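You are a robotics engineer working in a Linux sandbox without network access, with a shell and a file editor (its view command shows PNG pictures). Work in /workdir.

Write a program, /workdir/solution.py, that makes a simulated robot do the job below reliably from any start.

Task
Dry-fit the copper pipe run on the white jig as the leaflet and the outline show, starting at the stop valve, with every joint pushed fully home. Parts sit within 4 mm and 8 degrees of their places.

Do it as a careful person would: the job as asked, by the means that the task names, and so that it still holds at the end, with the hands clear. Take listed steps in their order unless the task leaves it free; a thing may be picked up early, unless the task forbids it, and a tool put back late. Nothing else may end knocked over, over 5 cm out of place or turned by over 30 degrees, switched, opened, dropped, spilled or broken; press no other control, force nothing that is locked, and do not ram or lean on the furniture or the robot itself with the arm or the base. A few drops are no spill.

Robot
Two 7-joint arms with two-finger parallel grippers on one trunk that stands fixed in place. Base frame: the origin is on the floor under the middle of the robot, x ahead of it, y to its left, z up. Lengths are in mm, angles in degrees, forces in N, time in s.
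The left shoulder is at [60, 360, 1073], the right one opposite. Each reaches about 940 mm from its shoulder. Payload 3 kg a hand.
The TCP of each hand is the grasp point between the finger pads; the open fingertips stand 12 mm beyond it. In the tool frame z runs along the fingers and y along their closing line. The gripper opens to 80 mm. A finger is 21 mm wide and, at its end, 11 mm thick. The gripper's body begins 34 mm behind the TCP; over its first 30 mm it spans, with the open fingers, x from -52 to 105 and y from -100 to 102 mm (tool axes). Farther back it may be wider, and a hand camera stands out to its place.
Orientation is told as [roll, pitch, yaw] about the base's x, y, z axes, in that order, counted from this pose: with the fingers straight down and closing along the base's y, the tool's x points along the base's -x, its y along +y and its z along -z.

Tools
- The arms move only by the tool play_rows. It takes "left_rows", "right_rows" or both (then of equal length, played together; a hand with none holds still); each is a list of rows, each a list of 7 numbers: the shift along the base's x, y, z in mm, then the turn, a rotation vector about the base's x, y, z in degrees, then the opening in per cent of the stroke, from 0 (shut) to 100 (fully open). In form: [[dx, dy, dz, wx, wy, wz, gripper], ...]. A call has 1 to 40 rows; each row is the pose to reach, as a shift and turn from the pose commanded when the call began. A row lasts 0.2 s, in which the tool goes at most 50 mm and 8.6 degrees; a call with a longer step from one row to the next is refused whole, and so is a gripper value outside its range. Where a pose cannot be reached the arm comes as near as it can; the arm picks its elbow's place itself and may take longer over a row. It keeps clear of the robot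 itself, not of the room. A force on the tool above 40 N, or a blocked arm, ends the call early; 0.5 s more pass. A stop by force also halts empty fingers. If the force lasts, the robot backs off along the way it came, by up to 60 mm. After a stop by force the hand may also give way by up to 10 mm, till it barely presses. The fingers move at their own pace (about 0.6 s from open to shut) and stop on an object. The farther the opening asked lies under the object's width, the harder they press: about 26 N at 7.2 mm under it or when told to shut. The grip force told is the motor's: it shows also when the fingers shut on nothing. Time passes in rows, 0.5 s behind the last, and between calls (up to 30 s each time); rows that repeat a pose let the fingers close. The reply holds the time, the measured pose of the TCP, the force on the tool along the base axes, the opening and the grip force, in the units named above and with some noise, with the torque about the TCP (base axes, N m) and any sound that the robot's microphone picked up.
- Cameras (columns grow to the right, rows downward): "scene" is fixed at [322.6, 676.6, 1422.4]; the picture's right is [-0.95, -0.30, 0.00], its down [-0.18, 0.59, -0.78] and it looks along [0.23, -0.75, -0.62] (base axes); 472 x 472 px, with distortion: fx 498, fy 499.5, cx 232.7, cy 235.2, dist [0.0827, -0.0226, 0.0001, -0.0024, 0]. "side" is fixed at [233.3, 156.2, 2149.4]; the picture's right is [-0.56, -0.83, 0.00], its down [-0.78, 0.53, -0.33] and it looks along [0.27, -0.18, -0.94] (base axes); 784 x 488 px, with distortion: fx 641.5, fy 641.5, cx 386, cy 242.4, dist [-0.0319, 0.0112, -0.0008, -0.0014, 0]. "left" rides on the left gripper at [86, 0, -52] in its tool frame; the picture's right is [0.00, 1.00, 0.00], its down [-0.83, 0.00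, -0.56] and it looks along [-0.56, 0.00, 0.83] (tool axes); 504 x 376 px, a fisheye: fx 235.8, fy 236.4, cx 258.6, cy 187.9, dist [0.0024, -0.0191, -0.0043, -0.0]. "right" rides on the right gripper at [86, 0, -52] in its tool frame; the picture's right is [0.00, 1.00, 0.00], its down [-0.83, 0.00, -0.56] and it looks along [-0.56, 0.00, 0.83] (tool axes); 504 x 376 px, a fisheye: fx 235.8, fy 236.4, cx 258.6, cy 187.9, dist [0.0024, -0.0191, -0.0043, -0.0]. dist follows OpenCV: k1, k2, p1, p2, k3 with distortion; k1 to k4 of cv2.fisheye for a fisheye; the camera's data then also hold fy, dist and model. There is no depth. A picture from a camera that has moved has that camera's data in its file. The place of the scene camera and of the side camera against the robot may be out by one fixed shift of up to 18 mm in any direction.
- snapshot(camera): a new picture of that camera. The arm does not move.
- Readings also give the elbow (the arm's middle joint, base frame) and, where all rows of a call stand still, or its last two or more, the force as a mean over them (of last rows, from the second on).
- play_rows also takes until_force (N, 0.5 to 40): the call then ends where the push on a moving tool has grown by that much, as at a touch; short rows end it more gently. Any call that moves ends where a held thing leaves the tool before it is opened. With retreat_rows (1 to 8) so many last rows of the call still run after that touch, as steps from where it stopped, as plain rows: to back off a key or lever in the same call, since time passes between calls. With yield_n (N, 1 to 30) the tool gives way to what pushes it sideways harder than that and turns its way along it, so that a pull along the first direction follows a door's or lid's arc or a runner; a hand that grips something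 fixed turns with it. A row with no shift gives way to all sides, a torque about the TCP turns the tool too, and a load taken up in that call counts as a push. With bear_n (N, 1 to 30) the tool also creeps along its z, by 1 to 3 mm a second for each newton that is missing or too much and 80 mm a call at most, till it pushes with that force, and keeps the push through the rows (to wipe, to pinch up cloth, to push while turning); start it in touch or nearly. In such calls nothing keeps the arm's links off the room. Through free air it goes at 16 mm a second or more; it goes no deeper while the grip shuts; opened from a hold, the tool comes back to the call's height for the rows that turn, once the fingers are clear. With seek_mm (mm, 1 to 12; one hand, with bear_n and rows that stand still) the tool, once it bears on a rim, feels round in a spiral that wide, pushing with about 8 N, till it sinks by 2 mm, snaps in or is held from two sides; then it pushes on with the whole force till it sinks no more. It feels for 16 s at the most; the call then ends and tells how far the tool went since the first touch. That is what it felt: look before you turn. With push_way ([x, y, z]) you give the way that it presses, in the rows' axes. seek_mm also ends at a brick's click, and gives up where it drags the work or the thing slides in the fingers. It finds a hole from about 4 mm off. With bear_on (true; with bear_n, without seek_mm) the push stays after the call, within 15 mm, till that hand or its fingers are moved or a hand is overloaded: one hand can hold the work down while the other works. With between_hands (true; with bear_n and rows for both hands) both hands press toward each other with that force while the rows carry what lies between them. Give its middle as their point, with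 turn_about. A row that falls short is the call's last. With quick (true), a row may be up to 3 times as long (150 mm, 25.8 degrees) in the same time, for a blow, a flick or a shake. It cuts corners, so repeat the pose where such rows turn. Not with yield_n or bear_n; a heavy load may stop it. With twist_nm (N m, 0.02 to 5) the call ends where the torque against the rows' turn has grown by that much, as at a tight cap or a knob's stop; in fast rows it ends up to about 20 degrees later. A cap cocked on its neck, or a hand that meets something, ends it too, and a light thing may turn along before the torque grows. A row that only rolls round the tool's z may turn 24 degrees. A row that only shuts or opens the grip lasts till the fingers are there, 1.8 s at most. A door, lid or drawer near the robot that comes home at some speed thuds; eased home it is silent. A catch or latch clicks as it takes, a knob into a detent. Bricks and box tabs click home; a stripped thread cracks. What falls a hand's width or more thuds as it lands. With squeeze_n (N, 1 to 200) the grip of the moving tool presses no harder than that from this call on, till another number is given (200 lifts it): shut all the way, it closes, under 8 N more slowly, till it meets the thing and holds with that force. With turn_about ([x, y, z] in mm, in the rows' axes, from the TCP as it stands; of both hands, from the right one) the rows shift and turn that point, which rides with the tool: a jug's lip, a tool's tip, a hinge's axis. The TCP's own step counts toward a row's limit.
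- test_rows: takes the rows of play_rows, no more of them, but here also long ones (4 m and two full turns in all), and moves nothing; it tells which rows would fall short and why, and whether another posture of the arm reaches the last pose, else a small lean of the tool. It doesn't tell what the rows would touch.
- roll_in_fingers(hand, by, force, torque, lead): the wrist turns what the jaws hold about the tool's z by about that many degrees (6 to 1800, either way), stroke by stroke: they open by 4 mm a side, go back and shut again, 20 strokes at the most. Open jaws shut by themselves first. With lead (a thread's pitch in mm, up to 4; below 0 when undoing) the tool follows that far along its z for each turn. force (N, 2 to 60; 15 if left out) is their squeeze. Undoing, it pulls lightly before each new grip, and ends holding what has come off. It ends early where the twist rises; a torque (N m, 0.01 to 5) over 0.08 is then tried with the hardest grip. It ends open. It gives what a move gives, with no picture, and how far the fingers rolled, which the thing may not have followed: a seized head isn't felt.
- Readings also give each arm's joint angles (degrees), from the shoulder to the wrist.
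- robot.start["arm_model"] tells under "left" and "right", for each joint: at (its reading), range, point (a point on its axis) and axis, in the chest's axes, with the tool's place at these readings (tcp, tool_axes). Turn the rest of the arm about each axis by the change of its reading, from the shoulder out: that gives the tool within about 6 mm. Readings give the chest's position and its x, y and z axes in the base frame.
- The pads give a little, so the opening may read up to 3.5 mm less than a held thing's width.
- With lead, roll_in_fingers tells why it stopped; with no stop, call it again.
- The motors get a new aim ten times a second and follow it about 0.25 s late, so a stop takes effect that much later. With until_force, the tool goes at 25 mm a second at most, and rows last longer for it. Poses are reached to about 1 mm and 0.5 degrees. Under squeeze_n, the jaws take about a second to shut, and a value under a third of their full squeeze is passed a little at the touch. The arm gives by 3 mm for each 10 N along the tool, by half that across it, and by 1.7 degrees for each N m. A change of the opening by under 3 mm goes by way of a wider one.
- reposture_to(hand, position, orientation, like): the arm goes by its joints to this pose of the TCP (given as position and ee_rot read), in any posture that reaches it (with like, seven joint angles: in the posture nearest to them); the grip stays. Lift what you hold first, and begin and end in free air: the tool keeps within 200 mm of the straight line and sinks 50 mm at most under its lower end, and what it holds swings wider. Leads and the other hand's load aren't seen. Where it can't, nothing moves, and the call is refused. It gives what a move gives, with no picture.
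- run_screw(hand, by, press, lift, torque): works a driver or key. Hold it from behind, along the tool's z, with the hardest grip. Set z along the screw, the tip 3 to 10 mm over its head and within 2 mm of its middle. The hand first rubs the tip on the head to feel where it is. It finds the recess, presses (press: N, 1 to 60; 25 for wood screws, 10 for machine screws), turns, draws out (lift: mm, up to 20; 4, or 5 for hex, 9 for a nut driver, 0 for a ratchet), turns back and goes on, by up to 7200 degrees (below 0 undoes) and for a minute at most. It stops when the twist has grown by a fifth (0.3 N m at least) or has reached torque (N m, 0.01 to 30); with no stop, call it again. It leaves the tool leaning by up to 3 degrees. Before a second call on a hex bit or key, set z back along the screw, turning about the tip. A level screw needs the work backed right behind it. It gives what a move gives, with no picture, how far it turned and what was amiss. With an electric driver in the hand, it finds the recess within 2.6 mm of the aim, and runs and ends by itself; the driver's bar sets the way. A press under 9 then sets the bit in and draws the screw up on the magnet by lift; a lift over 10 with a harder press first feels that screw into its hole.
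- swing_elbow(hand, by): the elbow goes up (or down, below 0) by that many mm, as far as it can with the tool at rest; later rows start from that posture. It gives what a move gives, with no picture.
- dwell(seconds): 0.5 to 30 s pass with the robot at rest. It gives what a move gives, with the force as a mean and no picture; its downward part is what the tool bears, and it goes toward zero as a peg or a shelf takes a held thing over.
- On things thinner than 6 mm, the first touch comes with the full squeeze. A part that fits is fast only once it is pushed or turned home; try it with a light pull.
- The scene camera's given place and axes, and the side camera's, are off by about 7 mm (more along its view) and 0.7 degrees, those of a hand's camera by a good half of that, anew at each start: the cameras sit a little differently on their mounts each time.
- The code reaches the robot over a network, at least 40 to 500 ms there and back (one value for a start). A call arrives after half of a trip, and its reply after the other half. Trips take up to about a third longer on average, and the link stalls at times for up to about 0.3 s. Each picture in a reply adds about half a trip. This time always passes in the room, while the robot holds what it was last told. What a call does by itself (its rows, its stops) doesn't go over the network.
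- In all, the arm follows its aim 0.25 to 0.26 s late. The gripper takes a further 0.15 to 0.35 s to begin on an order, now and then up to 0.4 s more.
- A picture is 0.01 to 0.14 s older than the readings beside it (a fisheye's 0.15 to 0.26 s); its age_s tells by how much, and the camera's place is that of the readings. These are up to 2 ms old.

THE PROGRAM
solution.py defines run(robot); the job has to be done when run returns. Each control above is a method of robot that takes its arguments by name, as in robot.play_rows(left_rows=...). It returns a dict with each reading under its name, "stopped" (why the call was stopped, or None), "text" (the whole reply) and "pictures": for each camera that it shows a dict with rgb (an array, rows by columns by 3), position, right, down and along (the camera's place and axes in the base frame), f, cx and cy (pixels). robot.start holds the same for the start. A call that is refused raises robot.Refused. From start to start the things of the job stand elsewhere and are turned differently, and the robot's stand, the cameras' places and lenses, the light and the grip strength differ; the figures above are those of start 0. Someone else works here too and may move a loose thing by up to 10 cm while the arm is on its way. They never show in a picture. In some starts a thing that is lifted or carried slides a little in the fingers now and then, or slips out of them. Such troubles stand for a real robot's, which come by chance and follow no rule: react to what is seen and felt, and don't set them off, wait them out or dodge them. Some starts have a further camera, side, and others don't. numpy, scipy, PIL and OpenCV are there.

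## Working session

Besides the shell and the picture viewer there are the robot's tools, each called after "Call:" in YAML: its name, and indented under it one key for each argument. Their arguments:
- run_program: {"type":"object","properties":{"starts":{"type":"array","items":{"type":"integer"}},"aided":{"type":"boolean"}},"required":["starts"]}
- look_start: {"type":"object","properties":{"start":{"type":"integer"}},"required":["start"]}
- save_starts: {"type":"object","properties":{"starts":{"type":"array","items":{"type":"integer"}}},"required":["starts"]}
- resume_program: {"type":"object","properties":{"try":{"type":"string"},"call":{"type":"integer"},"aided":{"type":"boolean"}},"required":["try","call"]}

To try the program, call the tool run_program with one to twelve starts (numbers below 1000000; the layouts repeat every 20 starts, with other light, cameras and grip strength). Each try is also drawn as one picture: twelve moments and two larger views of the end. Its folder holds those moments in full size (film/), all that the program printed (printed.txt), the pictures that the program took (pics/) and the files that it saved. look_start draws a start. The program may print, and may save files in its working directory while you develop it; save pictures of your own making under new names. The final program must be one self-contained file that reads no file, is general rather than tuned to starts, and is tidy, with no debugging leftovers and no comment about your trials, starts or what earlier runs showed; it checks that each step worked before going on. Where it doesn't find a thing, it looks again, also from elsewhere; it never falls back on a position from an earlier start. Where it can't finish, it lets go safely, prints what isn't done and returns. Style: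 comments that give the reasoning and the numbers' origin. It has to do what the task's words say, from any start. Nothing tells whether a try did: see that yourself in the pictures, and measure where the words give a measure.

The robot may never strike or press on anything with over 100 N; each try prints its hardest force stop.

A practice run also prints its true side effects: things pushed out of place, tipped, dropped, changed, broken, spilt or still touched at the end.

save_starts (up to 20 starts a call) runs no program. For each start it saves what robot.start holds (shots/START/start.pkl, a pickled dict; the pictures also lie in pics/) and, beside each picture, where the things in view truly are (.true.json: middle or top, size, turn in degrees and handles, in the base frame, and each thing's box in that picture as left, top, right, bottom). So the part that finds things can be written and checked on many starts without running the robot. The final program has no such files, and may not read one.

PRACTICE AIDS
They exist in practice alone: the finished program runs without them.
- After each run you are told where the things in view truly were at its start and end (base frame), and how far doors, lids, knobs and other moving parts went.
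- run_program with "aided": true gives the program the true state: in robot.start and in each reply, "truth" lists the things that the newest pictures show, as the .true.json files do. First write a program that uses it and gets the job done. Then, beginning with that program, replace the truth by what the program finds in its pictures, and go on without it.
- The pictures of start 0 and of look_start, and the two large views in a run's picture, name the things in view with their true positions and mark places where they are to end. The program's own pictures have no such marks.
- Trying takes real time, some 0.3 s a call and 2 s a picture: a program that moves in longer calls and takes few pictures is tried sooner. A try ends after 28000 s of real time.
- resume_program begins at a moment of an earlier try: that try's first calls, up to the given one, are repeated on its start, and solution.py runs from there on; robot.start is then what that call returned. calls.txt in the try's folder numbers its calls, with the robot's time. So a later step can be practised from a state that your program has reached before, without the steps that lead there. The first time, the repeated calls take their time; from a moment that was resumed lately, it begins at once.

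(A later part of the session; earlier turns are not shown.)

```bash
cd /workdir && cat src/e_arm.py src/f_site.py src/g_plan.py
```

```text
# ------------------------------------------------------------------ the arms

def hand_boxes(gap):
    """The hand as boxes (low corner, high corner) in the tool frame, fingers gap apart.

    The sizes are the data sheet's, split up by the hand's shape: the body tapers and is only
    62 mm thick, the camera stands out on a stalk, and a finger thickens toward its root.
    """
    g = gap / 2
    finger = [((-10.5, g, -6), (10.5, g + 12, 12)), ((-10.5, g, -18), (10.5, g + 20, -6)),
              ((-11, g, -34), (11, g + 27, -18))]
    other = [((a[0], -b[1], a[2]), (b[0], -a[1], b[2])) for a, b in finger]
    return np.array(finger + other + [((-31, -97, -110), (31, 97, -34)),
                                      ((-31, -103, -110), (31, 103, -66)),
                                      ((-55, -45, -200), (55, 45, -48)),
                                      ((30, -25, -100), (106, 25, -45))], float)


CAMERA = pose((86, 0, -52))     # a hand camera's place in the tool frame
LOOKS_ALONG = np.array([-.56, 0, .83])


class Arm:
    """One arm with its gripper and camera."""

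    def __init__(self, robot, side):
        self.robot, self.side = robot, side
        self.chest = pose(robot.start["chest position"])
        self.chest[:3, :3] = np.transpose(robot.start["chest axes"])
        self.model = {key: np.array(value) for key, value in robot.start["arm_model"][side].items()}
        self.shoulder = carry(self.chest, self.model["point"][0])
        self.outward = np.sign(self.shoulder[1])
        self.mount, self.white = np.eye(4), np.ones(3)
        self.read(robot.start)
        self.aim, self.opening = self.tool, min(self.width, 80)

    def read(self, reply):
        roll, pitch, yaw = reply[self.side + "_ee_rot"]
        self.tool = tool_pose(reply[self.side + "_position"], yaw, pitch, roll)
        self.width = reply[self.side + "_width"]
        self.joints = np.array(reply[self.side + "_joint angles"])
        self.force = np.array(reply.get(self.side + "_mean force", reply[self.side + "_force"]))
        self.stopped = reply["stopped"]

    def chain(self, joints):
        """At those joint angles: the tool's pose, its motion for a degree of each, the elbow."""
        model, T, axes, points = self.model, self.chest, [], []
        for point, axis, turn in zip(model["point"], unit(model["axis"]), joints - model["at"]):
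            axes.append(T[:3, :3] @ axis)
            points.append(carry(T, point))
            T = T @ pose(point, axis * turn) @ pose(-point)
        T = T @ pose(model["tcp"])
        T[:3, :3] = T[:3, :3] @ model["tool_axes"].T
        return T, np.c_[np.radians(np.cross(axes, T[:3, 3] - points)), axes].T, points[3]

    def follow(self, joints, T):
        """The joints at the nearby pose T. The robot gets there by turning them least."""
        for _ in range(3):
            S, motion, _ = self.chain(joints)
            error = np.r_[(T - S)[:3, 3], turn_between(S, T)]
            joints = joints + motion.T @ np.linalg.solve(motion @ motion.T + .002 * np.eye(6), error)
        return joints

    def slouch(self, joints):
        """How far a posture is from a good one.

        Good is the arm in one upright plane (third and fifth joint at 0) and no joint near its
        end. But the elbow's housing is 220 mm wide and a wall may stand close by the shoulder,
        so the elbow is to keep 45 mm inward of that.
        """
        low, high = self.model["range"].T
        cramped = np.maximum(12 - np.minimum(joints - low, high - joints), 0)
        out = max(0, self.outward * (self.chain(joints)[2] - self.shoulder)[1] + 45)
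        return norm([joints[2] / 12, joints[4] / 20, out / 8, *cramped / 2])

    def wrist(self, T):
        """The wrist's centre and the hand's turn against the arm, in a good posture.

        By the arm model the centre lies 207 mm behind the TCP and 88 mm toward the forearm,
        and the last joint has the middle of its range at 45 degrees of turn inward.
        """
        back = T[:3, 3] - 207 * T[:3, 2]
        out = back - self.shoulder - 200 * UP
        out = unit(out - T[:3, 2] * (out @ T[:3, 2]))
        turn = np.degrees(np.arctan2(-out @ T[:3, 1], -out @ T[:3, 0]))
        return back - 88 * out, wrap(turn + 45 * self.outward)

    def strain(self, T, slack=0):
        """0 for an easy pose, growing toward the limits, None beyond them.

        Upper arm and forearm are 327 and 393 mm long; the last joint turns 164 degrees. With
        the hand in line with the forearm, the wrist has to flail for small turns.
        """
        centre, turn = self.wrist(T)
        reach = centre - self.shoulder
        stretch = norm(reach)
        if not 230 < stretch < 706 + 4 * slack or abs(turn) > 145 + 4 * slack:
            return None
        # the forearm's axis points 12 degrees below the line from elbow to wrist
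        forearm = np.degrees(np.arccos(-reach[2] / stretch)
                             - np.arccos((393 ** 2 - 327 ** 2 + stretch ** 2) / (786 * stretch))) - 12
        bend = forearm - np.degrees(np.arctan2(T[:2, 2] @ unit(reach[:2]), -T[2, 2]))
        return max(0, stretch - 670) / 20 + max(0, abs(turn) - 100) / 60 + max(0, 18 - bend) / 8

    def play(self, path, still=2, **options):
        """Run through the poses of path, one a row. Returns whether a touch ended it."""
        rows = [[*(T[:3, 3] - self.aim[:3, 3]), *turn_between(self.aim, T), self.opening / .8]
                for T in [*path] + [path[-1]] * still]
        try:
            self.read(self.robot.play_rows(**{self.side + "_rows": np.array(rows).tolist()}, **options))
        except self.robot.Refused as refusal:
            raise Trouble(f"a move was refused: {refusal}")
        if self.stopped and "until_force" in options and "on the tool changed" in self.stopped:
            # the robot's own aim now lies on the rows' line, as far along as the tool got
            way = unit(path[-1][:3, 3] - self.aim[:3, 3])
            self.aim = shifted(self.aim, way * ((self.tool - self.aim)[:3, 3] @ way))
            return True
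        self.aim = path[-1]
        self.check_arrival()
        return False

    def check_arrival(self):
        if (self.stopped or norm((self.tool - self.aim)[:3, 3]) > 12
                or norm(turn_between(self.tool, self.aim)) > 5):
            self.aim = self.tool
            raise Trouble(f"the {self.side} arm didn't get there: {self.stopped or 'out of reach'}")

    def line(self, T, pace, spin=0):
        """Rows straight to T at pace mm each; spin is a turn about z that they must include."""
        start = self.aim
        shift = T[:3, 3] - start[:3, 3]
        rest = turn_between(start, level(0, 0, 0, -spin) @ T)
        count = int(max(norm(shift) / pace, (abs(spin) + norm(rest)) / 7)) + 1
        path = []
        for t in np.arange(1, count + 1) / count:
            path.append(level(0, 0, 0, spin * t) @ pose(turn=rest * t) @ start)
            path[-1][:3, 3] = start[:3, 3] + shift * t
        return path

    def move(self, T, pace=35, **options):
        """Straight to T, in calls of under 40 rows. Returns whether a touch ended it."""
        path = self.line(T, pace)
        return any(self.play(part, **options) for part in np.array_split(path, len(path) // 36 + 1))

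    def sweep(self, T, spin=0):
        """A long move through free air. It halts to right the elbow before that drifts far."""
        path = self.line(T, 35, spin)
        while path:
            joints, count, least = self.joints, 0, self.slouch(self.joints)
            while count < min(len(path), 36) and (now := self.slouch(joints)) < max(least + 1, 4):
                joints, count, least = self.follow(joints, path[count]), count + 1, min(least, now)
            self.play(path[:count])
            path = path[count:]
            self.right_elbow()

    def right_elbow(self):
        """With the tool at rest, swing the elbow to where the arm slouches least."""
        here, options = self.chain(self.joints)[0], [(self.slouch(self.joints) - .6, [])]
        for sense in (1, -1):
            trail, way = [self.joints], None
            for _ in range(21):
                free = np.linalg.svd(self.chain(trail[-1])[1])[2][-1]    # it doesn't move the tool
                way = sense * free if way is None else np.sign(free @ way) * free
                trail = [*trail, self.follow(trail[-1] + 4 * way, here)]
                options.append((self.slouch(trail[-1]) + .02 * len(trail), trail[1:]))
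        angles = Rotation.from_matrix((self.aim @ DOWNWARD)[:3, :3]).as_euler("xyz", degrees=True)
        # The joints go evenly to their aim. Over 7 of those steps the tool strays by under 5 mm.
        for like in cheapest(options)[1][::-7][::-1]:
            try:
                self.read(self.robot.reposture_to(hand=self.side, position=self.aim[:3, 3].tolist(),
                                                  orientation=angles.tolist(), like=like.tolist()))
            except self.robot.Refused:
                return
            self.check_arrival()

    def settle(self, T, point=(0, 0, 0), within=.35, tries=4):
        """Go to T and take out what the joints' friction leaves, as seen at point (tool frame)."""
        self.move(T, pace=20)
        for _ in range(tries):
            turn = turn_between(self.tool, T)
            if norm(carry(T, point) - carry(self.tool, point)) < within and norm(turn) < .5:
                break
            aim = pose(turn=.7 * turn) @ self.aim
            aim[:3, 3] = self.aim[:3, 3] + .7 * (T[:3, 3] - self.tool[:3, 3])
            self.play([aim])

    def feel(self, shift, force, pace=1):
        """Move by shift till the push grows by force. Returns whether it did.

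        A stop takes 0.25 s, so at 1 mm a row the push passes the limit by about 4 N.
        """
        return self.move(shifted(self.aim, shift), pace, still=1, until_force=force)

    def open_to(self, gap):
        if abs(gap - self.opening) > .1:
            self.opening = gap
            self.play([self.aim], still=3)

    def hand(self):
        """The fingers and the body as they stand, for leaving them out of a picture."""
        boxes = hand_boxes(self.width)[:7]
        boxes[6, 1, 2] -= 5     # the body's edge is rounded, so the camera sees a little farther
        return [carry(self.tool, box(*b)) for b in boxes]

    def look(self, board=()):
        # a fisheye's picture is a quarter of a second old, so the arm must have come to rest
        self.read(self.robot.dwell(seconds=.5))
        shots = []
        # The exposure flickers from picture to picture, and clipped red spoils the hues.
        while len(shots) < 3 and all(clipped > .015 for clipped, _ in shots):
            data = self.robot.snapshot(camera=self.side)["pictures"][self.side]
            shots.append((np.mean((data["rgb"][..., 0] > 252) & (data["rgb"][..., 2] < 170)), data))
        return View(cheapest(shots)[1], self.mount, self.white, self.hand(), board)

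    def shut(self):
        """Slowly first, as fingers at full speed would kick loose parts out of their joints."""
        self.opening = 0
        self.play([self.aim], still=7, squeeze_n=7)
        self.play([self.aim], still=2, squeeze_n=200)

    def relax(self, way):
        """Stop pushing that way, without moving."""
        self.play([shifted(self.aim, way * ((self.tool - self.aim)[:3, 3] @ way))])

    def release(self, gap):
        """Open to that gap, and draw the fingers out along themselves; wider if they catch."""
        out = self.aim @ pose((0, 0, -32))
        for extra in (0, 4, 8):
            self.open_to(min(gap + extra, 80))
            if not self.move(out, 3, still=0, until_force=10):
                return
            self.move(self.aim @ pose((0, 0, 2)), still=0)
        raise Trouble("the fingers are caught")


# ------------------------------------------------------------------ what is where

CORNERS = np.array(list(itertools.product((0, 1), repeat=3)))
# Rise, roll and pitch of a part that has come to lie on a rail, a saddle or another part.
TIPPED = [(5, 0, 0), (14, 0, 0), *((rise, *turn) for rise, a in ((4, 10), (10, 22))
                                   for turn in ((a, 0), (-a, 0), (0, a), (0, -a)))]


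class Part:
    def __init__(self, kind, T):
        self.kind, self.T = kind, T
        self.relays = 0         # how often it was laid down for a new grip

    def pieces(self):
        return [carry(self.T, p) for p in self.kind.pieces]

    def middle(self):
        return carry(self.T, self.kind.middle)

    def points(self, scale=1):
        """Some points on it, spread out from its middle by that factor."""
        return self.middle() + scale * (carry(self.T, self.kind.cloud[::5]) - self.middle())


def grid(low, high, step=3):
    axes = [np.linspace(a, b, int((b - a) / step) + 2) for a, b in zip(low, high)]
    return np.stack(np.meshgrid(*axes), -1).reshape(-1, 3)


class Site:
    """The work place as last seen: jig, kit board, wall, leaflet and parts."""

    def __init__(self, jig):
        self.jig = jig
        self.boards = [(jig, *PLATE)]   # frame on its top, low and high corner
        self.walls = []
        self.loose, self.placed = [], {}
        self.misses = []                # tool poses where a grasp or a move failed, each with a radius
        self.ghosts = []                # parts that a closer look didn't bear out
        self.valve = [carry(jig, piece) for piece in VALVE]
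        self.valve_socket = carry(jig @ level(0, 0, AXIS, 90), lathe([(88, AXIS), (120, AXIS)]))
        saddle = np.vstack([grid((-3, 12, 0), (3, 16, 15)), grid((-3, -16, 0), (3, -12, 15))])
        self.fixed = np.vstack([carry(jig @ level(x, y, 0, a), saddle) for x, y, a in SADDLES]
                               + [carry(jig, grid(p[0], p[-1], 7)) for p in VALVE])

    def kit(self):
        """The kit board's corners, if it is known, a little wider for parts on its edge."""
        return [carry(frame, box((*(low - 10), 0), (*(high + 10), 0))) for frame, low, high in self.boards[1:]]

    def add_rails(self):
        """Round parts come between two rails, 32 mm long and 6 mm high, which stay behind.

        The rails all run as the pipes lie. They sit up to 7 mm off the part's middle, a pipe's
        toward the middle of the board. One mm more in height covers the calibration's error.
        """
        ways = [p.T[:3, 0] for p in self.loose if p.kind.is_pipe]
        way = max(ways, key=lambda w: sum(abs(w @ other) for other in ways), default=self.jig[:3, 0])
        for part in (p for p in self.loose if p.kind.is_round):
            frame = level(*part.T[:2, 3], self.ground(part.T[:3, 3]), heading(way))
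            inward = np.sign(carry(inv(frame), self.boards[-1][0][:3, 3])[0])
            ends = sorted((23 * inward, -(11 if part.kind.is_pipe else 23) * inward))
            rails = [grid((ends[0], y, 7), (ends[1], y + 5, 7)) for y in (12, -17)]
            self.fixed = np.vstack([self.fixed, carry(frame, np.vstack(rails))])

    def ground(self, points):
        height = np.full(np.shape(points)[:-1], self.jig[2, 3] - TABLE_TO_JIG)
        for frame, low, high in self.boards:
            xy = carry(inv(frame), points)[..., :2]
            height[((xy > low) & (xy < high)).all(-1)] = frame[2, 3]
        return height

    def lay(self, kind, xy, yaw):
        """The pose of a part that lies at xy."""
        return level(*xy, self.ground(np.r_[xy, 0]) + kind.rest, yaw) @ pose(turn=(0, kind.dip, 0))

    def stand(self, kind, xy):
        """The two poses of a small part that has fallen and stands on end at xy."""
        return [pose((*xy, self.ground(np.r_[xy, 0]) + kind.nose), (0, a, 0)) for a in (90, -90)]

    def drawn(self, number):
        """The place of a step's part on the outline."""
        step = STEPS[number]
        return self.jig @ level(step.x, step.y, AXIS, step.yaw)

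    def saddle(self, number):
        """The middle of the saddle that a step's part lies in; None if it isn't a pipe."""
        step = STEPS[number]
        x, y, _ = min(SADDLES, key=lambda s: np.hypot(s[0] - step.x, s[1] - step.y))
        return carry(self.jig, (x, y, AXIS)) if step.kind.is_pipe else None

    def way(self, number):
        """The direction in which a step's part is pushed home."""
        return (self.jig @ level(0, 0, 0, STEPS[number].push))[:3, 0]

    def astray(self, number, point):
        """How far a placed part has carried the point from where the outline has it."""
        if number not in self.placed:
            return np.zeros(3)      # the valve is fixed
        return (carry(self.placed[number].T @ inv(self.drawn(number)), point) - point) * (1, 1, 0)

    def goal(self, number):
        """Where a step's part is at home, in line with the part that it joins."""
        step, drawn = STEPS[number], self.drawn(number)
        mouth = drawn[:3, 3] + self.way(number) * (step.kind.nose - step.kind.depth)
        return shifted(drawn, self.astray(step.joins, mouth))

    def others(self, part):
        """The pieces of all coloured things near the part."""
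        near = [p for p in [*self.loose, *self.placed.values()]
                if p is not part and norm(p.middle() - part.middle()) < 190]
        return [piece for p in near for piece in p.pieces()] + [self.valve_socket]

    def obstacles(self, but=None):
        """Points on everything but one part, each with the room (4th column) to leave to it."""
        clouds = [(self.fixed, .8)] + [(carry(p.T, p.kind.cloud), room) for parts, room in
                                       ((self.placed.values(), 1), (self.loose, 2.5))
                                       for p in parts if p is not but]
        return np.vstack([np.c_[points, np.full(len(points), room)] for points, room in clouds])

    def clearance(self, T, gap, obstacles):
        """The least spare room round the hand at T; below 0 it would be too close."""
        boxes = hand_boxes(gap)
        corners = carry(T, boxes[:, CORNERS, range(3)].reshape(-1, 3))
        room = [(corners[:, 2] - self.ground(corners)).min() - 1.2]
        room += [((corners - point) @ normal).min() - 6 for point, normal, end in self.walls
                 if T[1, 3] > end - 130]
        if min(room) >= 0:
            near = obstacles[(abs(obstacles[:, :2] - T[:2, 3]) < 130).all(1)]
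            local = carry(inv(T), near[:, :3])[:, None]
            beyond = np.maximum(boxes[:, 0] - local, local - boxes[:, 1])
            apart = norm(np.maximum(beyond, 0), axis=2) + np.minimum(beyond.max(2), 0)  # < 0 inside
            room.append((apart.min(1) - near[:, 3]).min(initial=50))
        return min(room)

    def cost(self, arm, T, gaps, obstacles, slack=0):
        """How unwelcome it is for that arm to stand at T, with the fingers at each of the gaps.

        None if it can't. slack is how many mm of the margins may be used up.
        """
        strain = arm.strain(T, slack)
        # the wrist's housing and the forearm's end reach about 100 mm from the wrist's centre
        if strain is None or any((arm.wrist(T)[0] - w.point) @ w.normal < 120 - 4 * slack for w in self.walls):
            return None
        room = np.inf
        for gap in gaps:
            room = min(room, self.clearance(T, min(gap, 80), obstacles) + slack)
            if room < 0:
                return None
        missed = sum(norm(T[:3, 3] - M[:3, 3]) < near and norm(turn_between(T, M)) < 15
                     for M, near in self.misses)
        return strain + .5 / (1 + room) + 2 * missed

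    def inland(self, point):
        """The nearest place where a hand may turn freely, clear of wall, leaflet and valve."""
        point = np.array(point)
        for wall in [Wall(carry(self.jig, (0, 130, 0)), -self.jig[:3, 1]), *self.walls]:
            away = unit(wall.normal * (1, 1, 0))
            point += away * max(0, 140 - (point - wall.point) @ away)
        return point


def resting_pose(site, part, views):
    """What a loose part really is and how it rests, by close views; and that fit's quality."""
    kind, others = part.kind, site.others(part)

    def merit(found):   # the outline of a small round part is much the same end for end
        mouth = np.clip(.1 * hollowness(views, kind, found[0]), -.2, .2) if kind.is_small else 0
        return found[1] * filling(views[0], kind, found[0]) ** .5 + mouth

    def flat(T, yaw=0, slide=0):
        return site.lay(kind, carry(T, (slide, 0, 0))[:2], heading(T[:3, 0]) + yaw)

    def slid(T):
        return fit(kind, T, views, others, levelled(T), (10, 10, 2, .1, .1, 20), 7)

    def free(T):
        return fit(kind, T, views, others, T @ pose(kind.middle), lying(kind, 3), 5)

    starts = [flat(part.T, yaw) for yaw in (range(0, 360, 45) if kind.is_small else (0, -7, 7))]
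    starts += [flat(part.T, 0, slide) for slide in (-9, 9) if kind.is_pipe]
    T, quality = max(map(slid, starts), key=merit)
    starts = [T] + [shifted(T, rise * UP) @ pose(turn=(roll, pitch, 0))
                    for rise, roll, pitch in TIPPED if quality < .65 and not (roll and kind.is_round)]
    tipped, better = free(max(map(free, starts), key=lambda found: found[1])[0])
    # A tee's or an elbow's tilt is seen to 3 degrees. A round part counts as tipped, or as
    # lying on something, only if that fits clearly better.
    if (better > quality + .08 or abs(flat(T)[2, 3] - T[2, 3]) > 3
            or not kind.is_round and norm(turn_between(flat(tipped), tipped)) > 5):
        T, quality = tipped, better
    else:
        T, _ = fit(kind, flat(T), views, others, flat(T), (3, 3, .1, .1, .1, 5), 2)
    if kind.is_small:
        T, quality = max([(T, quality), *map(slid, site.stand(kind, T[:2, 3]))],
                         key=lambda found: found[1] - .05 * on_end(found[0]))
    # From afar, a gleam can hide a pipe's end or a tee's third socket.
    rivals = [(other, *fit(other, T @ move, views, others, T, lying(other, 1), 4))
              for other, move in lookalikes(kind)]
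    note("measured", quality, better)
    kind, T, quality = max([(kind, T, quality), *(r for r in rivals if r[2] > .5)],
                           key=lambda r: r[2] * sum(filling(view, *r[:2]) for view in views))
    return Part(kind, T), quality


# ------------------------------------------------------------------ choosing a grasp

# tool is the tool's pose in the part's frame.
Grasp = namedtuple("Grasp", "tool width cost covers")
SPARE = 11      # the fingers open this much wider than the part to come and go
START_GAP = 3.5     # between the two ends, before a push
PLAY = .5       # how far a pipe may lie aside in its saddle, which has 1 mm to spare each way


def grasps(kind, more=()):
    """Every grip of the part, from both sides, leaning in several ways.

    The pads are centred 3.4 mm beyond the TCP; shallower grips keep the tips off rails.
    """
    for grip in [*kind.grips, *more]:
        rolls = (0,) if kind.is_round or grip.square else (0, 8, -8)
        rises = (3.4, 5) if grip.square else (3.4, 5, 6.5, 8)
        for side, pitch, roll, rise in itertools.product((90, -90), (0, 10, -10, 20, -20, 28, -28),
                                                         rolls, rises):
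            tool = tool_pose((grip.x, grip.y, 0), grip.across + side, pitch, roll) @ pose((0, 0, -rise))
            # the camera sees what lies on its side of the fingers far better
            hidden = carry(inv(tool), kind.middle)[0] < -10
            yield Grasp(tool, grip.width, grip.cost + 1.5 * hidden + (rise - 3.4) / 3, grip.covers)


def likenesses(kind, T):
    """Poses that the part can't be told from T in: round ones may roll, pipes swap ends."""
    rolls = (0,) if not kind.is_round else (0, 8, -8) if kind is ADAPTOR else (0, 7, -7, 11.5, -11.5, 16, -16)
    return [T @ level(0, 0, 0, yaw) @ pose(turn=(roll, 0, 0))
            for yaw in ((0, 180) if kind.is_pipe else (0,)) for roll in rolls]


def lean(T):
    return np.degrees(np.arccos(min(1, -T[2, 2])))


def stance(site, arm, kind, T, grasp, obstacles, slack=0):
    """Cost and tool pose for taking or leaving a part at T with that grasp, or None."""
    gaps = grasp.width + SPARE, grasp.width
    tools = [S @ grasp.tool for S in likenesses(kind, T) if S[:3, 0] @ T[:3, 0] > 0]
    return cheapest((plus(site.cost(arm, tool, gaps, obstacles, slack), lean(tool) / 15), tool)
                    for tool in tools)


def approach(site, arm, number, held, width, obstacles, slack=0):
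    """Cost and tool pose at home for pushing a step's part all the way in, or None.

    held is the tool's pose in the part's frame.
    """
    kind, way, options = STEPS[number].kind, site.way(number), []
    for home in (S @ held for S in likenesses(kind, site.goal(number))):
        cost = 0
        for back, gaps in ((0, (width, width + 7)), (kind.depth + START_GAP + 1, [width]),
                           (kind.depth / 2, [width])):
            here = site.cost(arm, shifted(home, -way * back), gaps, obstacles, slack)
            if here is None:
                break
            cost = max(cost, here)
        else:
            options.append((cost + lean(home) / 10, home))
    return cheapest(options)
```

```bash
cd /workdir && cat src/c_see.py src/d_jig.py
```

```text
# ------------------------------------------------------------------ pictures

class View:
    """One picture with its camera. mount corrects the place that the camera reports.

    hand holds the pieces of the hand that are in sight, board the kit board's corners.
    """

    def __init__(self, data, mount=np.eye(4), white=(1, 1, 1), hand=(), board=()):
        u, _, vt = np.linalg.svd(np.array([data["right"], data["down"], data["along"]]).T)
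        self.reported = pose(data["position"])
        self.reported[:3, :3] = u @ vt
        self.place = self.reported @ mount
        self.data, self.hand, self.board = data, list(hand), list(board)
        self.rgb = (data["rgb"] / np.asarray(white)).astype(np.float32)
        self.maps = {}

    def project(self, points, place=None):
        q = carry(inv(self.place if place is None else place), points)
        x, y, z = q[..., 0], q[..., 1], q[..., 2]
        k = self.data["dist"]
        if self.data["model"] == "fisheye":
            r = np.hypot(x, y) + 1e-9
            t = np.arctan2(r * 1.0042, z)   # calibration finds the lenses 0.42 % longer than told
            s = t * np.polyval([*k[::-1], 1], np.minimum(t * t, 1.7)) / r
            x, y = x * s, y * s
        else:
            a, b = x / np.maximum(z, 1), y / np.maximum(z, 1)
            r2 = np.minimum(a * a + b * b, 1)
            s = np.polyval([k[4], k[1], k[0], 1], r2)
            x = a * s + 2 * k[2] * a * b + k[3] * (r2 + 2 * a * a)
            y = b * s + 2 * k[3] * a * b + k[2] * (r2 + 2 * b * b)
        return np.stack([self.data["f"] * x + self.data["cx"],
                         self.data["fy"] * y + self.data["cy"]], -1)

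    def within(self, uv, margin=5):
        """Which pixels lie in the picture, and in the 245 px circle of a fisheye."""
        rows, cols = self.rgb.shape[:2]
        ok = ((uv > margin) & (uv < (cols - margin, rows - margin))).all(-1)
        if self.data["model"] == "fisheye":
            ok &= norm(uv - (self.data["cx"], self.data["cy"]), axis=-1) < 245 - margin
        return ok

    def covered(self, pieces):
        """The pixels that those convex pieces cover."""
        mask = np.zeros(self.rgb.shape[:2], np.uint8)
        for piece in pieces:
            # a fisheye bends straight edges, so the piece is drawn through points along them
            local = carry(inv(self.place), piece)
            if local[:, 2].max() > 20:
                rim = piece[cv2.convexHull(np.float32(local[:, :2] / np.maximum(local[:, 2:], 1)),
                                           returnPoints=False)[:, 0]]
                rim = np.linspace(rim, np.roll(rim, -1, 0), 9, axis=1).reshape(-1, 3)
                cv2.fillPoly(mask, [np.int32(self.project(rim))], 1)
        return mask > 0

    def plan(self, image, frame, half, step=1, hidden=()):
        """The image laid on the xy plane of frame (x down the rows), and what of it is seen."""
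        x, y = (np.arange(-h, h + 1, step) for h in np.broadcast_to(half, 2))
        grid = carry(frame, np.stack(np.meshgrid(x, y, 0, indexing="ij"), -1)[:, :, 0])
        uv = self.project(grid).astype(np.float32)
        free = self.within(np.moveaxis(np.indices(self.rgb.shape[:2])[::-1], 0, -1))
        free = cv2.erode(np.uint8(free & ~self.covered([*self.hand, *hidden])), np.ones((5, 5)))
        return (cv2.remap(image, uv, None, cv2.INTER_LINEAR),
                cv2.remap(free, uv, None, cv2.INTER_NEAREST) > 0)

    def share(self, colour):
        """Per pixel, from 0 to 1, how much it looks like that material.

        Log colour ratios don't change with shade. With the jig as white, the hue below is
        about 0.35 on copper, 0.08 on the wood and 0 on the jig; brass is yellower than wood.
        Nearly black pixels (saddles, finger pads) have no hue to speak of, and wood looks
        yellow where its red is clipped.
        """
        if colour not in self.maps:
            r, g, b = np.log(cv2.GaussianBlur(self.rgb, (0, 0), .6) + 6).transpose(2, 0, 1)
            red, yellow = r - g, g - b
            hue = red - .45 * yellow

            def ramp(value, none, full):
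                return np.clip((value - none) / (full - none), 0, 1)

            clipped = ramp(np.float32(self.data["rgb"][..., 0]), 240, 250)

            def copper():   # over the wood, which is yellower, its white gleam counts too
                plain = ramp(hue, .12, .24) * ramp(hue, 1.1, .8) * ramp(r, 3.6, 4)
                near = cv2.dilate(np.uint8(plain > .8), np.ones((15, 15)))
                near &= self.covered(self.board) & ~self.covered(self.hand)
                return np.minimum(plain + near * ramp(yellow, .22, .14) * ramp(g, 4.7, 5), 1)

            self.maps[colour] = {
                "copper": copper,
                "red": lambda: (ramp(red - 1.5 * yellow, .1, .3) * ramp(red, .2, .3)
                                * ramp(r, 3.2, 3.6)),
                "brass": lambda: (ramp(yellow - 1.15 * red, .08, .22) * ramp(red, -.08, 0)
                                  * ramp(r, 3.3, 3.8) * (1 - clipped)),
                "warm": lambda: ramp(red + .5 * yellow, .12, .26),
                "wood": lambda: np.maximum(ramp(red, .1, .2), clipped) * ramp(yellow, .14, .26),
                "felt": lambda: ramp(red, -.08, -.2),
                "paper": lambda: ramp(np.hypot(red, yellow), .22, .12) * ramp(g, 4.1, 4.4),
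            }[colour]()
        return self.maps[colour]


def sample(image, uv):
    return cv2.remap(image, uv.astype(np.float32), None, cv2.INTER_CUBIC,
                     borderMode=cv2.BORDER_REPLICATE)


def peak(curves, index):
    """Fractional position of the top of each row near index, by a parabola."""
    index = np.clip(index, 1, curves.shape[1] - 2)
    a, b, c = (curves[np.arange(len(index)), index + k] for k in (-1, 0, 1))
    return index + np.clip(.5 * (c - a) / np.maximum(2 * b - a - c, 1e-6), -1, 1)


def outline(view, pieces, others):
    """Points on the visible silhouette of convex pieces, with their normals in the picture.

    Hulls are taken in a pinhole view aimed at the pieces. Stretches that overlap one of
    the others are left out: they are hidden, or stand against a misleading ground.
    """
    eye = view.place[:3, 3]
    ahead = np.vstack(pieces).mean(0) - eye
    distance, ahead = norm(ahead), unit(ahead)
    across = unit(np.cross(view.place[:3, 1], ahead))
    axes = np.array([across, np.cross(ahead, across), ahead]).T

    def flatten(points):    # in mm at the distance of the pieces
        q = (points - eye) @ axes
        return q[:, :2] / np.maximum(q[:, 2:], 5) * distance

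    def hull(piece):
        flat = flatten(piece)
        order = cv2.convexHull(flat.astype(np.float32), returnPoints=False)[:, 0]
        edges = np.roll(flat[order], -1, 0) - flat[order]
        return piece[order], flat[order], unit(edges[:, ::-1] * (1, -1)), norm(edges, axis=1)

    def outside(flat, corners, normals):
        return (flat @ normals.T - (corners * normals).sum(1)).max(1)

    hulls = [hull(p) for p in pieces]
    points, outward = [], []
    for corners, _, normals, lengths in hulls:
        ends = np.cumsum(lengths)
        at = np.arange(.5, ends[-1], 1.3)
        edge = np.searchsorted(ends, at)
        back = ((ends[edge] - at) / lengths[edge])[:, None]
        points.append(corners[edge] * back + np.roll(corners, -1, 0)[edge] * (1 - back))
        outward.append(normals[edge] @ axes[:, :2].T)
    points, outward = np.vstack(points), np.vstack(outward)
    keep = np.ones(len(points), bool)
    beside = flatten(points + .7 * outward)
    for _, corners, normals, _ in hulls:
        keep &= outside(beside, corners, normals) > .3
    depth = (points - eye) @ ahead
    for piece, is_hand in [(p, False) for p in others] + [(p, True) for p in view.hand]:
        along = (piece - eye) @ ahead
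        if along.max() > 10:
            apart = outside(beside, *hull(piece)[1:3])
            keep &= (apart > .5) | (depth < along.min()) if is_hand else apart > 1.5
    points, outward = points[keep], outward[keep]
    uv = view.project(points)
    along = unit(view.project(points + .2 * np.cross(outward, unit(points - eye))) - uv)
    normals = along[:, ::-1] * (1, -1)
    normals *= np.sign(((view.project(points + .2 * outward) - uv) * normals).sum(1))[:, None]
    seen = view.within(uv)
    return points[seen], uv[seen], normals[seen]


def find_edges(view, colour, uv, normals, reach, scale):
    """Along each normal, within reach px: where the material ends, and how clearly.

    The colour says which edge is the part's, the brightness step says just where it is.
    Metal mirrors its surroundings near the edge, so the colour is read up to 3 mm inside
    (scale is in px per mm). A warm edge is preferred: the jig's printed line is not.
    """
    deep = int(np.clip(6 * scale, 8, 24))
    s = np.arange(-2 * reach - deep - 2, 2 * reach + 7) / 2
    line = uv[:, None] + normals[:, None] * s[:, None]
    side = normals[:, None, ::-1] * (.8, -.8)
    share, warm, rgb = (sum(sample(image, line + k * side) for k in (-1, 0, 1)) / 3
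                        for image in (view.share(colour), view.share("warm"), np.sqrt(view.rgb)))

    def at(values, k):      # k half pixels outward of each place that the edge may have
        return values[:, deep + 2 + k:len(s) - 6 + k]

    inside = np.max([at(share, -k) + at(share, -k - 2) for k in range(2, deep + 1, 3)], 0) / 2
    inside *= .5 + .5 * np.min([at(warm, -k) for k in (2, 4, 6)], 0)
    drop = inside - np.mean([at(share, k) for k in range(2, 7)], 0)
    merit = np.maximum(drop, 0) * (norm(at(rgb, 1) - at(rgb, -1), axis=2) + .3)
    best = merit.argmax(1)
    return s[deep + 2] + .5 * peak(merit, best), np.clip(drop[np.arange(len(uv)), best], 0, 1)


def fit(kind, start, views, others, pivot, spread, reach=6):
    """Fit a part's silhouette to the views. Returns its pose and a quality from 0 to 1.

    The part may move from start about the frame pivot, by about spread (3 shifts, 3 turns).
    A seventh unknown widens the silhouette, because blur shifts every edge the same way.
    reach is how far, in mm, the first search for edges goes.
    """
    spread = np.r_[spread, .5] + 1e-4
    x = np.zeros(7)

    def placed(x):
        return pivot @ pose(x[:3], x[3:6]) @ inv(pivot) @ start

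    for mm in (reach, reach * .7, reach * .4, 1.5, 1, 1):
        T, found = placed(x), []
        for view in views:
            points, uv, normals = outline(view, [carry(T, p) for p in kind.pieces], others)
            if len(points):
                scale = view.data["f"] / norm(T[:3, 3] - view.place[:3, 3])
                px = np.ceil(max(2, mm * scale))
                offset, clear = find_edges(view, kind.colour, uv, normals, px, scale)
                found.append((view, carry(inv(T), points), uv + normals * offset[:, None],
                              normals, clear, np.full(len(uv), px)))
        if sum(len(f[1]) for f in found) < 15:
            return start, 0
        clear, px = (np.concatenate([f[k] for f in found]) for k in (4, 5))

        def misfit(x):
            return x[6] + np.concatenate([((view.project(carry(placed(x), points)) - edge) * n).sum(1)
                                          for view, points, edge, n, *_ in found])

        r = misfit(x)
        J = np.array([(misfit(x + d) - r) / .01 for d in .01 * np.eye(7)]).T
        step = np.zeros(7)
        for _ in range(5):
            # Cauchy weights; an edge point counts as good to 1 px, since neighbours err alike
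            w = clear / (1 + ((r + J @ step) / (px * .3)) ** 2) / (px / 2)
            step = -np.linalg.solve(J.T @ (J * w[:, None]) + np.diag(spread ** -2),
                                    J.T @ (w * r) + x / spread ** 2)
        x += step
    return placed(x), np.mean(np.minimum(clear / .35, 1) * (abs(r + J @ step) < 1.2))


def lying(kind, doubt):
    """The spread of a fit for a part on the ground. Elbows and stop ends tip over their beads."""
    tip = 12 if kind in (ELBOW, STOP_END) else 2 * doubt
    return 10, 10, doubt, 0 if kind.is_round else tip, tip, 20


def candidates(view, kind, frame, half, hidden, count):
    """The best places (x, y, yaw in frame) for a part lying level, by its shape from above."""
    step = 1.5
    share, seen = view.plan(view.share(kind.colour), frame, half, step, hidden)
    share = cv2.morphologyEx(share * seen, cv2.MORPH_CLOSE, np.ones((7, 7)))    # over highlights
    size = int((norm(kind.cloud, axis=1).max() + 10) / step)
    yaws = range(0, 180 if kind.is_round else 360, 6 if kind.is_pipe else 15)
    scores = []
    for yaw in yaws:
        shape = np.zeros((2 * size + 1,) * 2, np.float32)
        for piece in turned(kind.pieces, yaw):
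            cv2.fillConvexPoly(shape, cv2.convexHull(np.int32(piece[:, 1::-1] / step + size + .5)), 1)
        ring = cv2.dilate(shape, np.ones((11, 11))) - cv2.dilate(shape, np.ones((5, 5)))
        scores.append(cv2.filter2D(share, -1, shape / shape.sum() - ring / ring.sum(),
                                   borderType=cv2.BORDER_CONSTANT))
    best, which, found = np.max(scores, 0), np.argmax(scores, 0), []
    while len(found) < count and best.max() > .45:
        row, col = np.unravel_index(best.argmax(), best.shape)
        found.append((*(np.array([row, col]) * step - half), yaws[which[row, col]]))
        cv2.circle(best, (int(col), int(row)), int(max(25, kind.nose * .7) / step), 0, -1)
    return found


def filling(view, kind, T):
    """From 0 to 1, how well the part's colour fills its picture.

    The sides of a pipe fit a pipe of any length, so there the colour must also stop at both ends.
    """
    def share(points):
        uv = view.project(carry(T, points))
        uv = uv[view.within(uv)]
        return sample(view.share(kind.colour), uv[None]).mean() if len(uv) else 0

    if not kind.is_pipe:
        return max(0, share(kind.cloud))
    ends = [share(lathe([(end * (kind.nose - 8), 6)])) - share(lathe([(end * (kind.nose + 9), 6)]))
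            for end in (1, -1)]
    return max(0, share(kind.cloud) + max(0, min(ends))) / 2


def hollowness(views, kind, T):
    """How much more the +x end of a round part looks like a hole than its -x end.

    Across a hole the shade is dark and uneven. A closed end may be as dark, but it is even.
    """
    scores = []
    for end in (1, -1):
        view = max(views, key=lambda v: end * unit(v.place[:3, 3] - T[:3, 3]) @ T[:3, 0])
        red = np.log(cv2.GaussianBlur(view.rgb[..., 0], (0, 0), .7) + 5)
        face = [[(end * kind.nose, y, z) for y in range(-11, 12)] for z in (-3, 0, 3)]
        back = [[(x, y, 12) for y in range(-6, 7, 3)] for x in (-4, 0, 4)]
        across, lit = (sample(red, view.project(carry(T, points))) for points in (face, back))
        scores.append(np.log(abs(np.diff(across.mean(0))).sum() + .02)
                      + np.median(lit) - np.median(across))
    return scores[0] - scores[1]


# ------------------------------------------------------------------ the jig and the cameras

# Corners of the printed outline, in the jig frame.
OUTLINE = np.array([
    (11.8, 85), (11.8, 34), (15.8, 34), (15.8, -34), (11.8, -34), (11.8, -89), (15.8, -89),
    (15.8, -106.8), (34, -106.8), (34, -110.8), (69, -110.8), (69, -106.8), (86.8, -106.8),
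    (86.8, -89), (90.8, -89), (90.8, -14), (86.8, -14), (86.8, 12.7), (118.4, 12.7), (118.4, -14),
    (114.4, -14), (114.4, -89), (118.4, -89), (118.4, -138.4), (69, -138.4), (69, -134.4),
    (34, -134.4), (34, -138.4), (15.8, -138.4), (15.8, -157), (11.8, -157), (11.8, -192),
    (15.8, -192), (15.8, -241), (-34, -241), (-34, -237), (-69, -237), (-69, -241), (-116.3, -241),
    (-116.3, -209.4), (-69, -209.4), (-69, -213.4), (-34, -213.4), (-34, -209.4), (-15.8, -209.4),
    (-15.8, -192), (-11.8, -192), (-11.8, -157), (-15.8, -157), (-15.8, -89), (-11.8, -89),
    (-11.8, -34), (-15.8, -34), (-15.8, -15.8), (-34, -15.8), (-34, -11.8), (-109, -11.8),
    (-109, -15.8), (-135.3, -15.8), (-135.3, 15.8), (-109, 15.8), (-109, 11.8), (-34, 11.8),
    (-34, 15.8), (-15.8, 15.8), (-15.8, 34), (-11.8, 34), (-11.8, 85)])


def outline_marks():
    """Points on the outline's straight stretches, clear of the saddles, and its direction there."""
    marks = [(*(a + unit(b - a) * s), 0, *unit(b - a), 0) for a, b in zip(OUTLINE, OUTLINE[1:])
             for s in np.arange(3, norm(b - a) - 2.9, 2.5)]
    marks = np.array([m for m in marks if min(np.hypot(m[0] - x, m[1] - y) for x, y, _ in SADDLES) > 22])
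    return marks[:, :3], marks[:, 3:]


def find_jig(view, height):
    """The jig's rough pose from the pattern of its seven black saddles, and the match's score."""
    step, half, middle = 2, 520, (620, 0, height + 4)   # all of the table that the arms reach
    grey, seen = view.plan(view.rgb.min(2), pose(middle), half, step)
    closed = cv2.morphologyEx(grey, cv2.MORPH_CLOSE, np.ones((13, 13)))
    dark = (closed - grey) / (closed + 20) * (seen & (closed > .6 * np.percentile(closed[seen], 90)))
    best, size = (0, None), 130
    for yaw in range(-20, 21, 2):
        pattern = np.zeros((2 * size + 1,) * 2, np.float32)
        for x, y, along in SADDLES:
            corners = carry(level(0, 0, 0, yaw) @ level(x, y, 0, along), box((-3, -15, 0), (3, 15, 0)))
            cv2.fillConvexPoly(pattern, cv2.convexHull(np.int32(corners[:, 1::-1] / step + size + .5)), 1)
        match = cv2.matchTemplate(np.float32(dark), cv2.GaussianBlur(pattern, (0, 0), 1),
                                  cv2.TM_CCOEFF_NORMED)
        _, score, _, (col, row) = cv2.minMaxLoc(match)
        if score > best[0]:
            x, y = (np.array([row, col]) + size) * step - half + middle[:2]
            best = score, level(x, y, height, yaw)
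    return best


def find_lines(view, place, marks, ways, reach):
    """Where a thin dark line on white crosses the normal at each mark, within reach px."""
    uv = view.project(marks, place)
    along = unit(view.project(marks + .5 * ways, place) - uv)
    normals = along[:, ::-1] * (1, -1)
    s = np.arange(-reach - 3, reach + 3.1, .25)
    line = uv[:, None] + normals[:, None] * s[:, None]
    grey = sum(sample(view.rgb.mean(2), line + k * along[:, None]) for k in (-1, 0, 1)) / 3
    left, middle, right = grey[:, :-24], grey[:, 12:-12], grey[:, 24:]
    low, high = np.minimum(left, right), np.maximum(left, right) + 1
    depth = (low - middle) / high
    best, rows = depth.argmax(1), np.arange(len(uv))
    ok = view.within(uv, 8) & ((depth > .08) & (low > .8 * high) & (low > 60))[rows, best]
    # the dip against the mean of both sides isn't pulled by a slope in the light
    dip = ((grey[:, 4:-20] + grey[:, 20:-4]) / 2 - middle) / high
    best = np.where(abs(np.arange(dip.shape[1]) - best[:, None]) <= 3, dip, -1).argmax(1)
    found = uv + normals * (s[12] + .25 * peak(dip, best))[:, None]
    return ok, found[ok], normals[ok]


def locate(view, jig):
    """The camera's pose in the jig frame by the outline alone, with its covariance.

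    None if the outline isn't seen well.
    """
    marks, ways = outline_marks()
    guess, x = inv(jig) @ view.place, np.zeros(6)
    spread = np.array([6, 6, 6, 1, 1, 1])
    for reach in (14, 10, 6, 4, 2, 1.5):
        ok, uv, normals = find_lines(view, guess @ pose(x[:3], x[3:]), marks, ways, reach)

        def misfit(x):
            return ((view.project(marks[ok], guess @ pose(x[:3], x[3:])) - uv) * normals).sum(1)

        solved = least_squares(lambda x: np.r_[misfit(x), .5 * x / spread], x, loss="cauchy",
                               f_scale=max(.3, reach / 5), max_nfev=10)
        x = solved.x
    # Lines of both directions must agree, or the fit has only slid along one of them.
    if min(abs(ways[ok][abs(misfit(x)) < .6]).sum(0)[:2]) > 40:
        return guess @ pose(x[:3], x[3:]), .5 ** 2 * inv(solved.jac.T @ solved.jac)


def calibrate(jig, shots):
    """The jig's pose and both cameras' mounts that best explain all the shots.

    A shot is the camera's number, its reported pose and what locate found. Reported poses
    scatter by about 0.15 mm and 0.05 degrees, the mounts by 4 mm and 0.5 degrees.
    """
    spread = np.r_[30, 30, 30, 5, np.tile([4, 4, 4, .5, .5, .5], 2)]
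    scatter = np.diag(np.repeat([.15, .05], 3) ** 2)
    weights = [inv(np.linalg.cholesky(doubt + scatter)) for *_, doubt in shots]

    def unpack(x):
        return jig @ level(*x[:4]), [pose(m[:3], m[3:]) for m in x[4:].reshape(2, 6)]

    def misfit(x):
        frame, mounts = unpack(x)
        errors = [inv(frame @ seen) @ reported @ mounts[k] for k, reported, seen, _ in shots]
        return np.concatenate([W @ np.r_[E[:3, 3], turn_between(np.eye(4), E)]
                               for W, E in zip(weights, errors)] + [x / spread])

    x = least_squares(misfit, np.zeros(16)).x
    return unpack(least_squares(misfit, x, loss="soft_l1", f_scale=2).x)


# ------------------------------------------------------------------ the table

# An upright or leaning face: a point on it, the normal toward the free side, and the least y it has.
Wall = namedtuple("Wall", "point normal end", defaults=(-np.inf,))
TABLE_TO_WALL = 10  # the gap at the table's end, found by touch


def straight_edge(where, position):
    """Offset and slope of the line through most of the points (where, position)."""
    slopes = np.arange(-.15, .151, .005)
    rest = position - slopes[:, None] * where
    middles = np.median(rest, 1)
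    best = np.minimum(abs(rest - middles[:, None]), 6).sum(1).argmin()
    return middles[best], slopes[best]


def table_map(view, table, materials, height=0):
    """Where the view shows those materials, at that height over the table's frame.

    Returns the mask, and the x of its rows and the y of its columns in that frame.
    """
    x, y = np.arange(-300, 401, 2), np.arange(-850, 151, 2)
    share, seen = view.plan(np.max([view.share(m) for m in materials], 0),
                            table @ pose((50, -350, height)), (350, 500), 2)
    return cv2.morphologyEx(np.uint8(seen & (share > .5)), cv2.MORPH_OPEN, np.ones((3, 3))), x, y


def find_board(view, table):
    """The kit board's pose and size, and the wall behind it."""
    felt, x, y = table_map(view, table, ["felt"])
    if felt.sum() < 1000:
        raise Trouble("the table isn't in sight")
    rows, cols = np.nonzero(felt)
    wood = table_map(view, table, ["wood", "copper"], TABLE_TO_KIT)[0]
    wood[:rows.min()] = wood[:, :cols.min()] = 0    # the floor and the wall are brownish too
    wood = cv2.morphologyEx(wood, cv2.MORPH_OPEN, np.ones((9, 9)))
    blob = max(cv2.findContours(wood, cv2.RETR_EXTERNAL, cv2.CHAIN_APPROX_NONE)[0],
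               key=cv2.contourArea, default=None)
    if blob is None or cv2.contourArea(blob) < 100 * 100:
        raise Trouble("the kit board isn't in sight")
    rim = np.float32(np.c_[x[blob[:, 0, 1]], y[blob[:, 0, 0]]])
    centre, size, angle = cv2.minAreaRect(rim)
    # The felt ends at the wall, but the board may hide that end: only rows that get as far count.
    rows = np.flatnonzero(felt.any(1))
    ends = y[felt[rows].argmax(1)]
    far = ends < rim[:, 1].min() + 12
    offset, slope = straight_edge(x[rows[far]], ends[far]) if far.sum() > 15 else (rim[:, 1].min(), 0)
    wall = Wall(carry(table, (0, offset - TABLE_TO_WALL, 0)), table[:3, :3] @ unit(np.array([-slope, 1, 0])))
    return table @ level(*centre, TABLE_TO_KIT, angle), np.array(size), wall


def find_leaflet(view, table):
    """The face of the leaflet beyond the jig, as a list of one wall, or of none."""
    paper, x, y = table_map(view, table, ["paper"])
    felt = table_map(view, table, ["felt"])[0]
    paper[x < PLATE[1][0] + 20] = 0
    foot = paper.argmax(0)
    # its foot stands on the felt, which a pale wall or a finger in the picture doesn't
    cols = np.flatnonzero((foot > 0) & (felt[foot - 5, np.arange(len(y))] > 0))
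    if len(cols) < 40:
        return []
    offset, slope = straight_edge(y[cols], x[foot[cols]])
    # It has ended where felt is seen behind the line of its foot.
    bare = y[(felt * (x[:, None] > offset + slope * y + 8)).sum(0) > 5]
    end = bare[bare < np.median(y[cols])].max(initial=y[0])
    # it stands as a tent 193 mm deep and 265 mm high, so it leans back by 20 degrees
    return [Wall(carry(table, (offset, 0, 0)), table[:3, :3] @ unit(np.array([-1, slope, .36])),
                 carry(table, (offset, end, 0))[1])]
```

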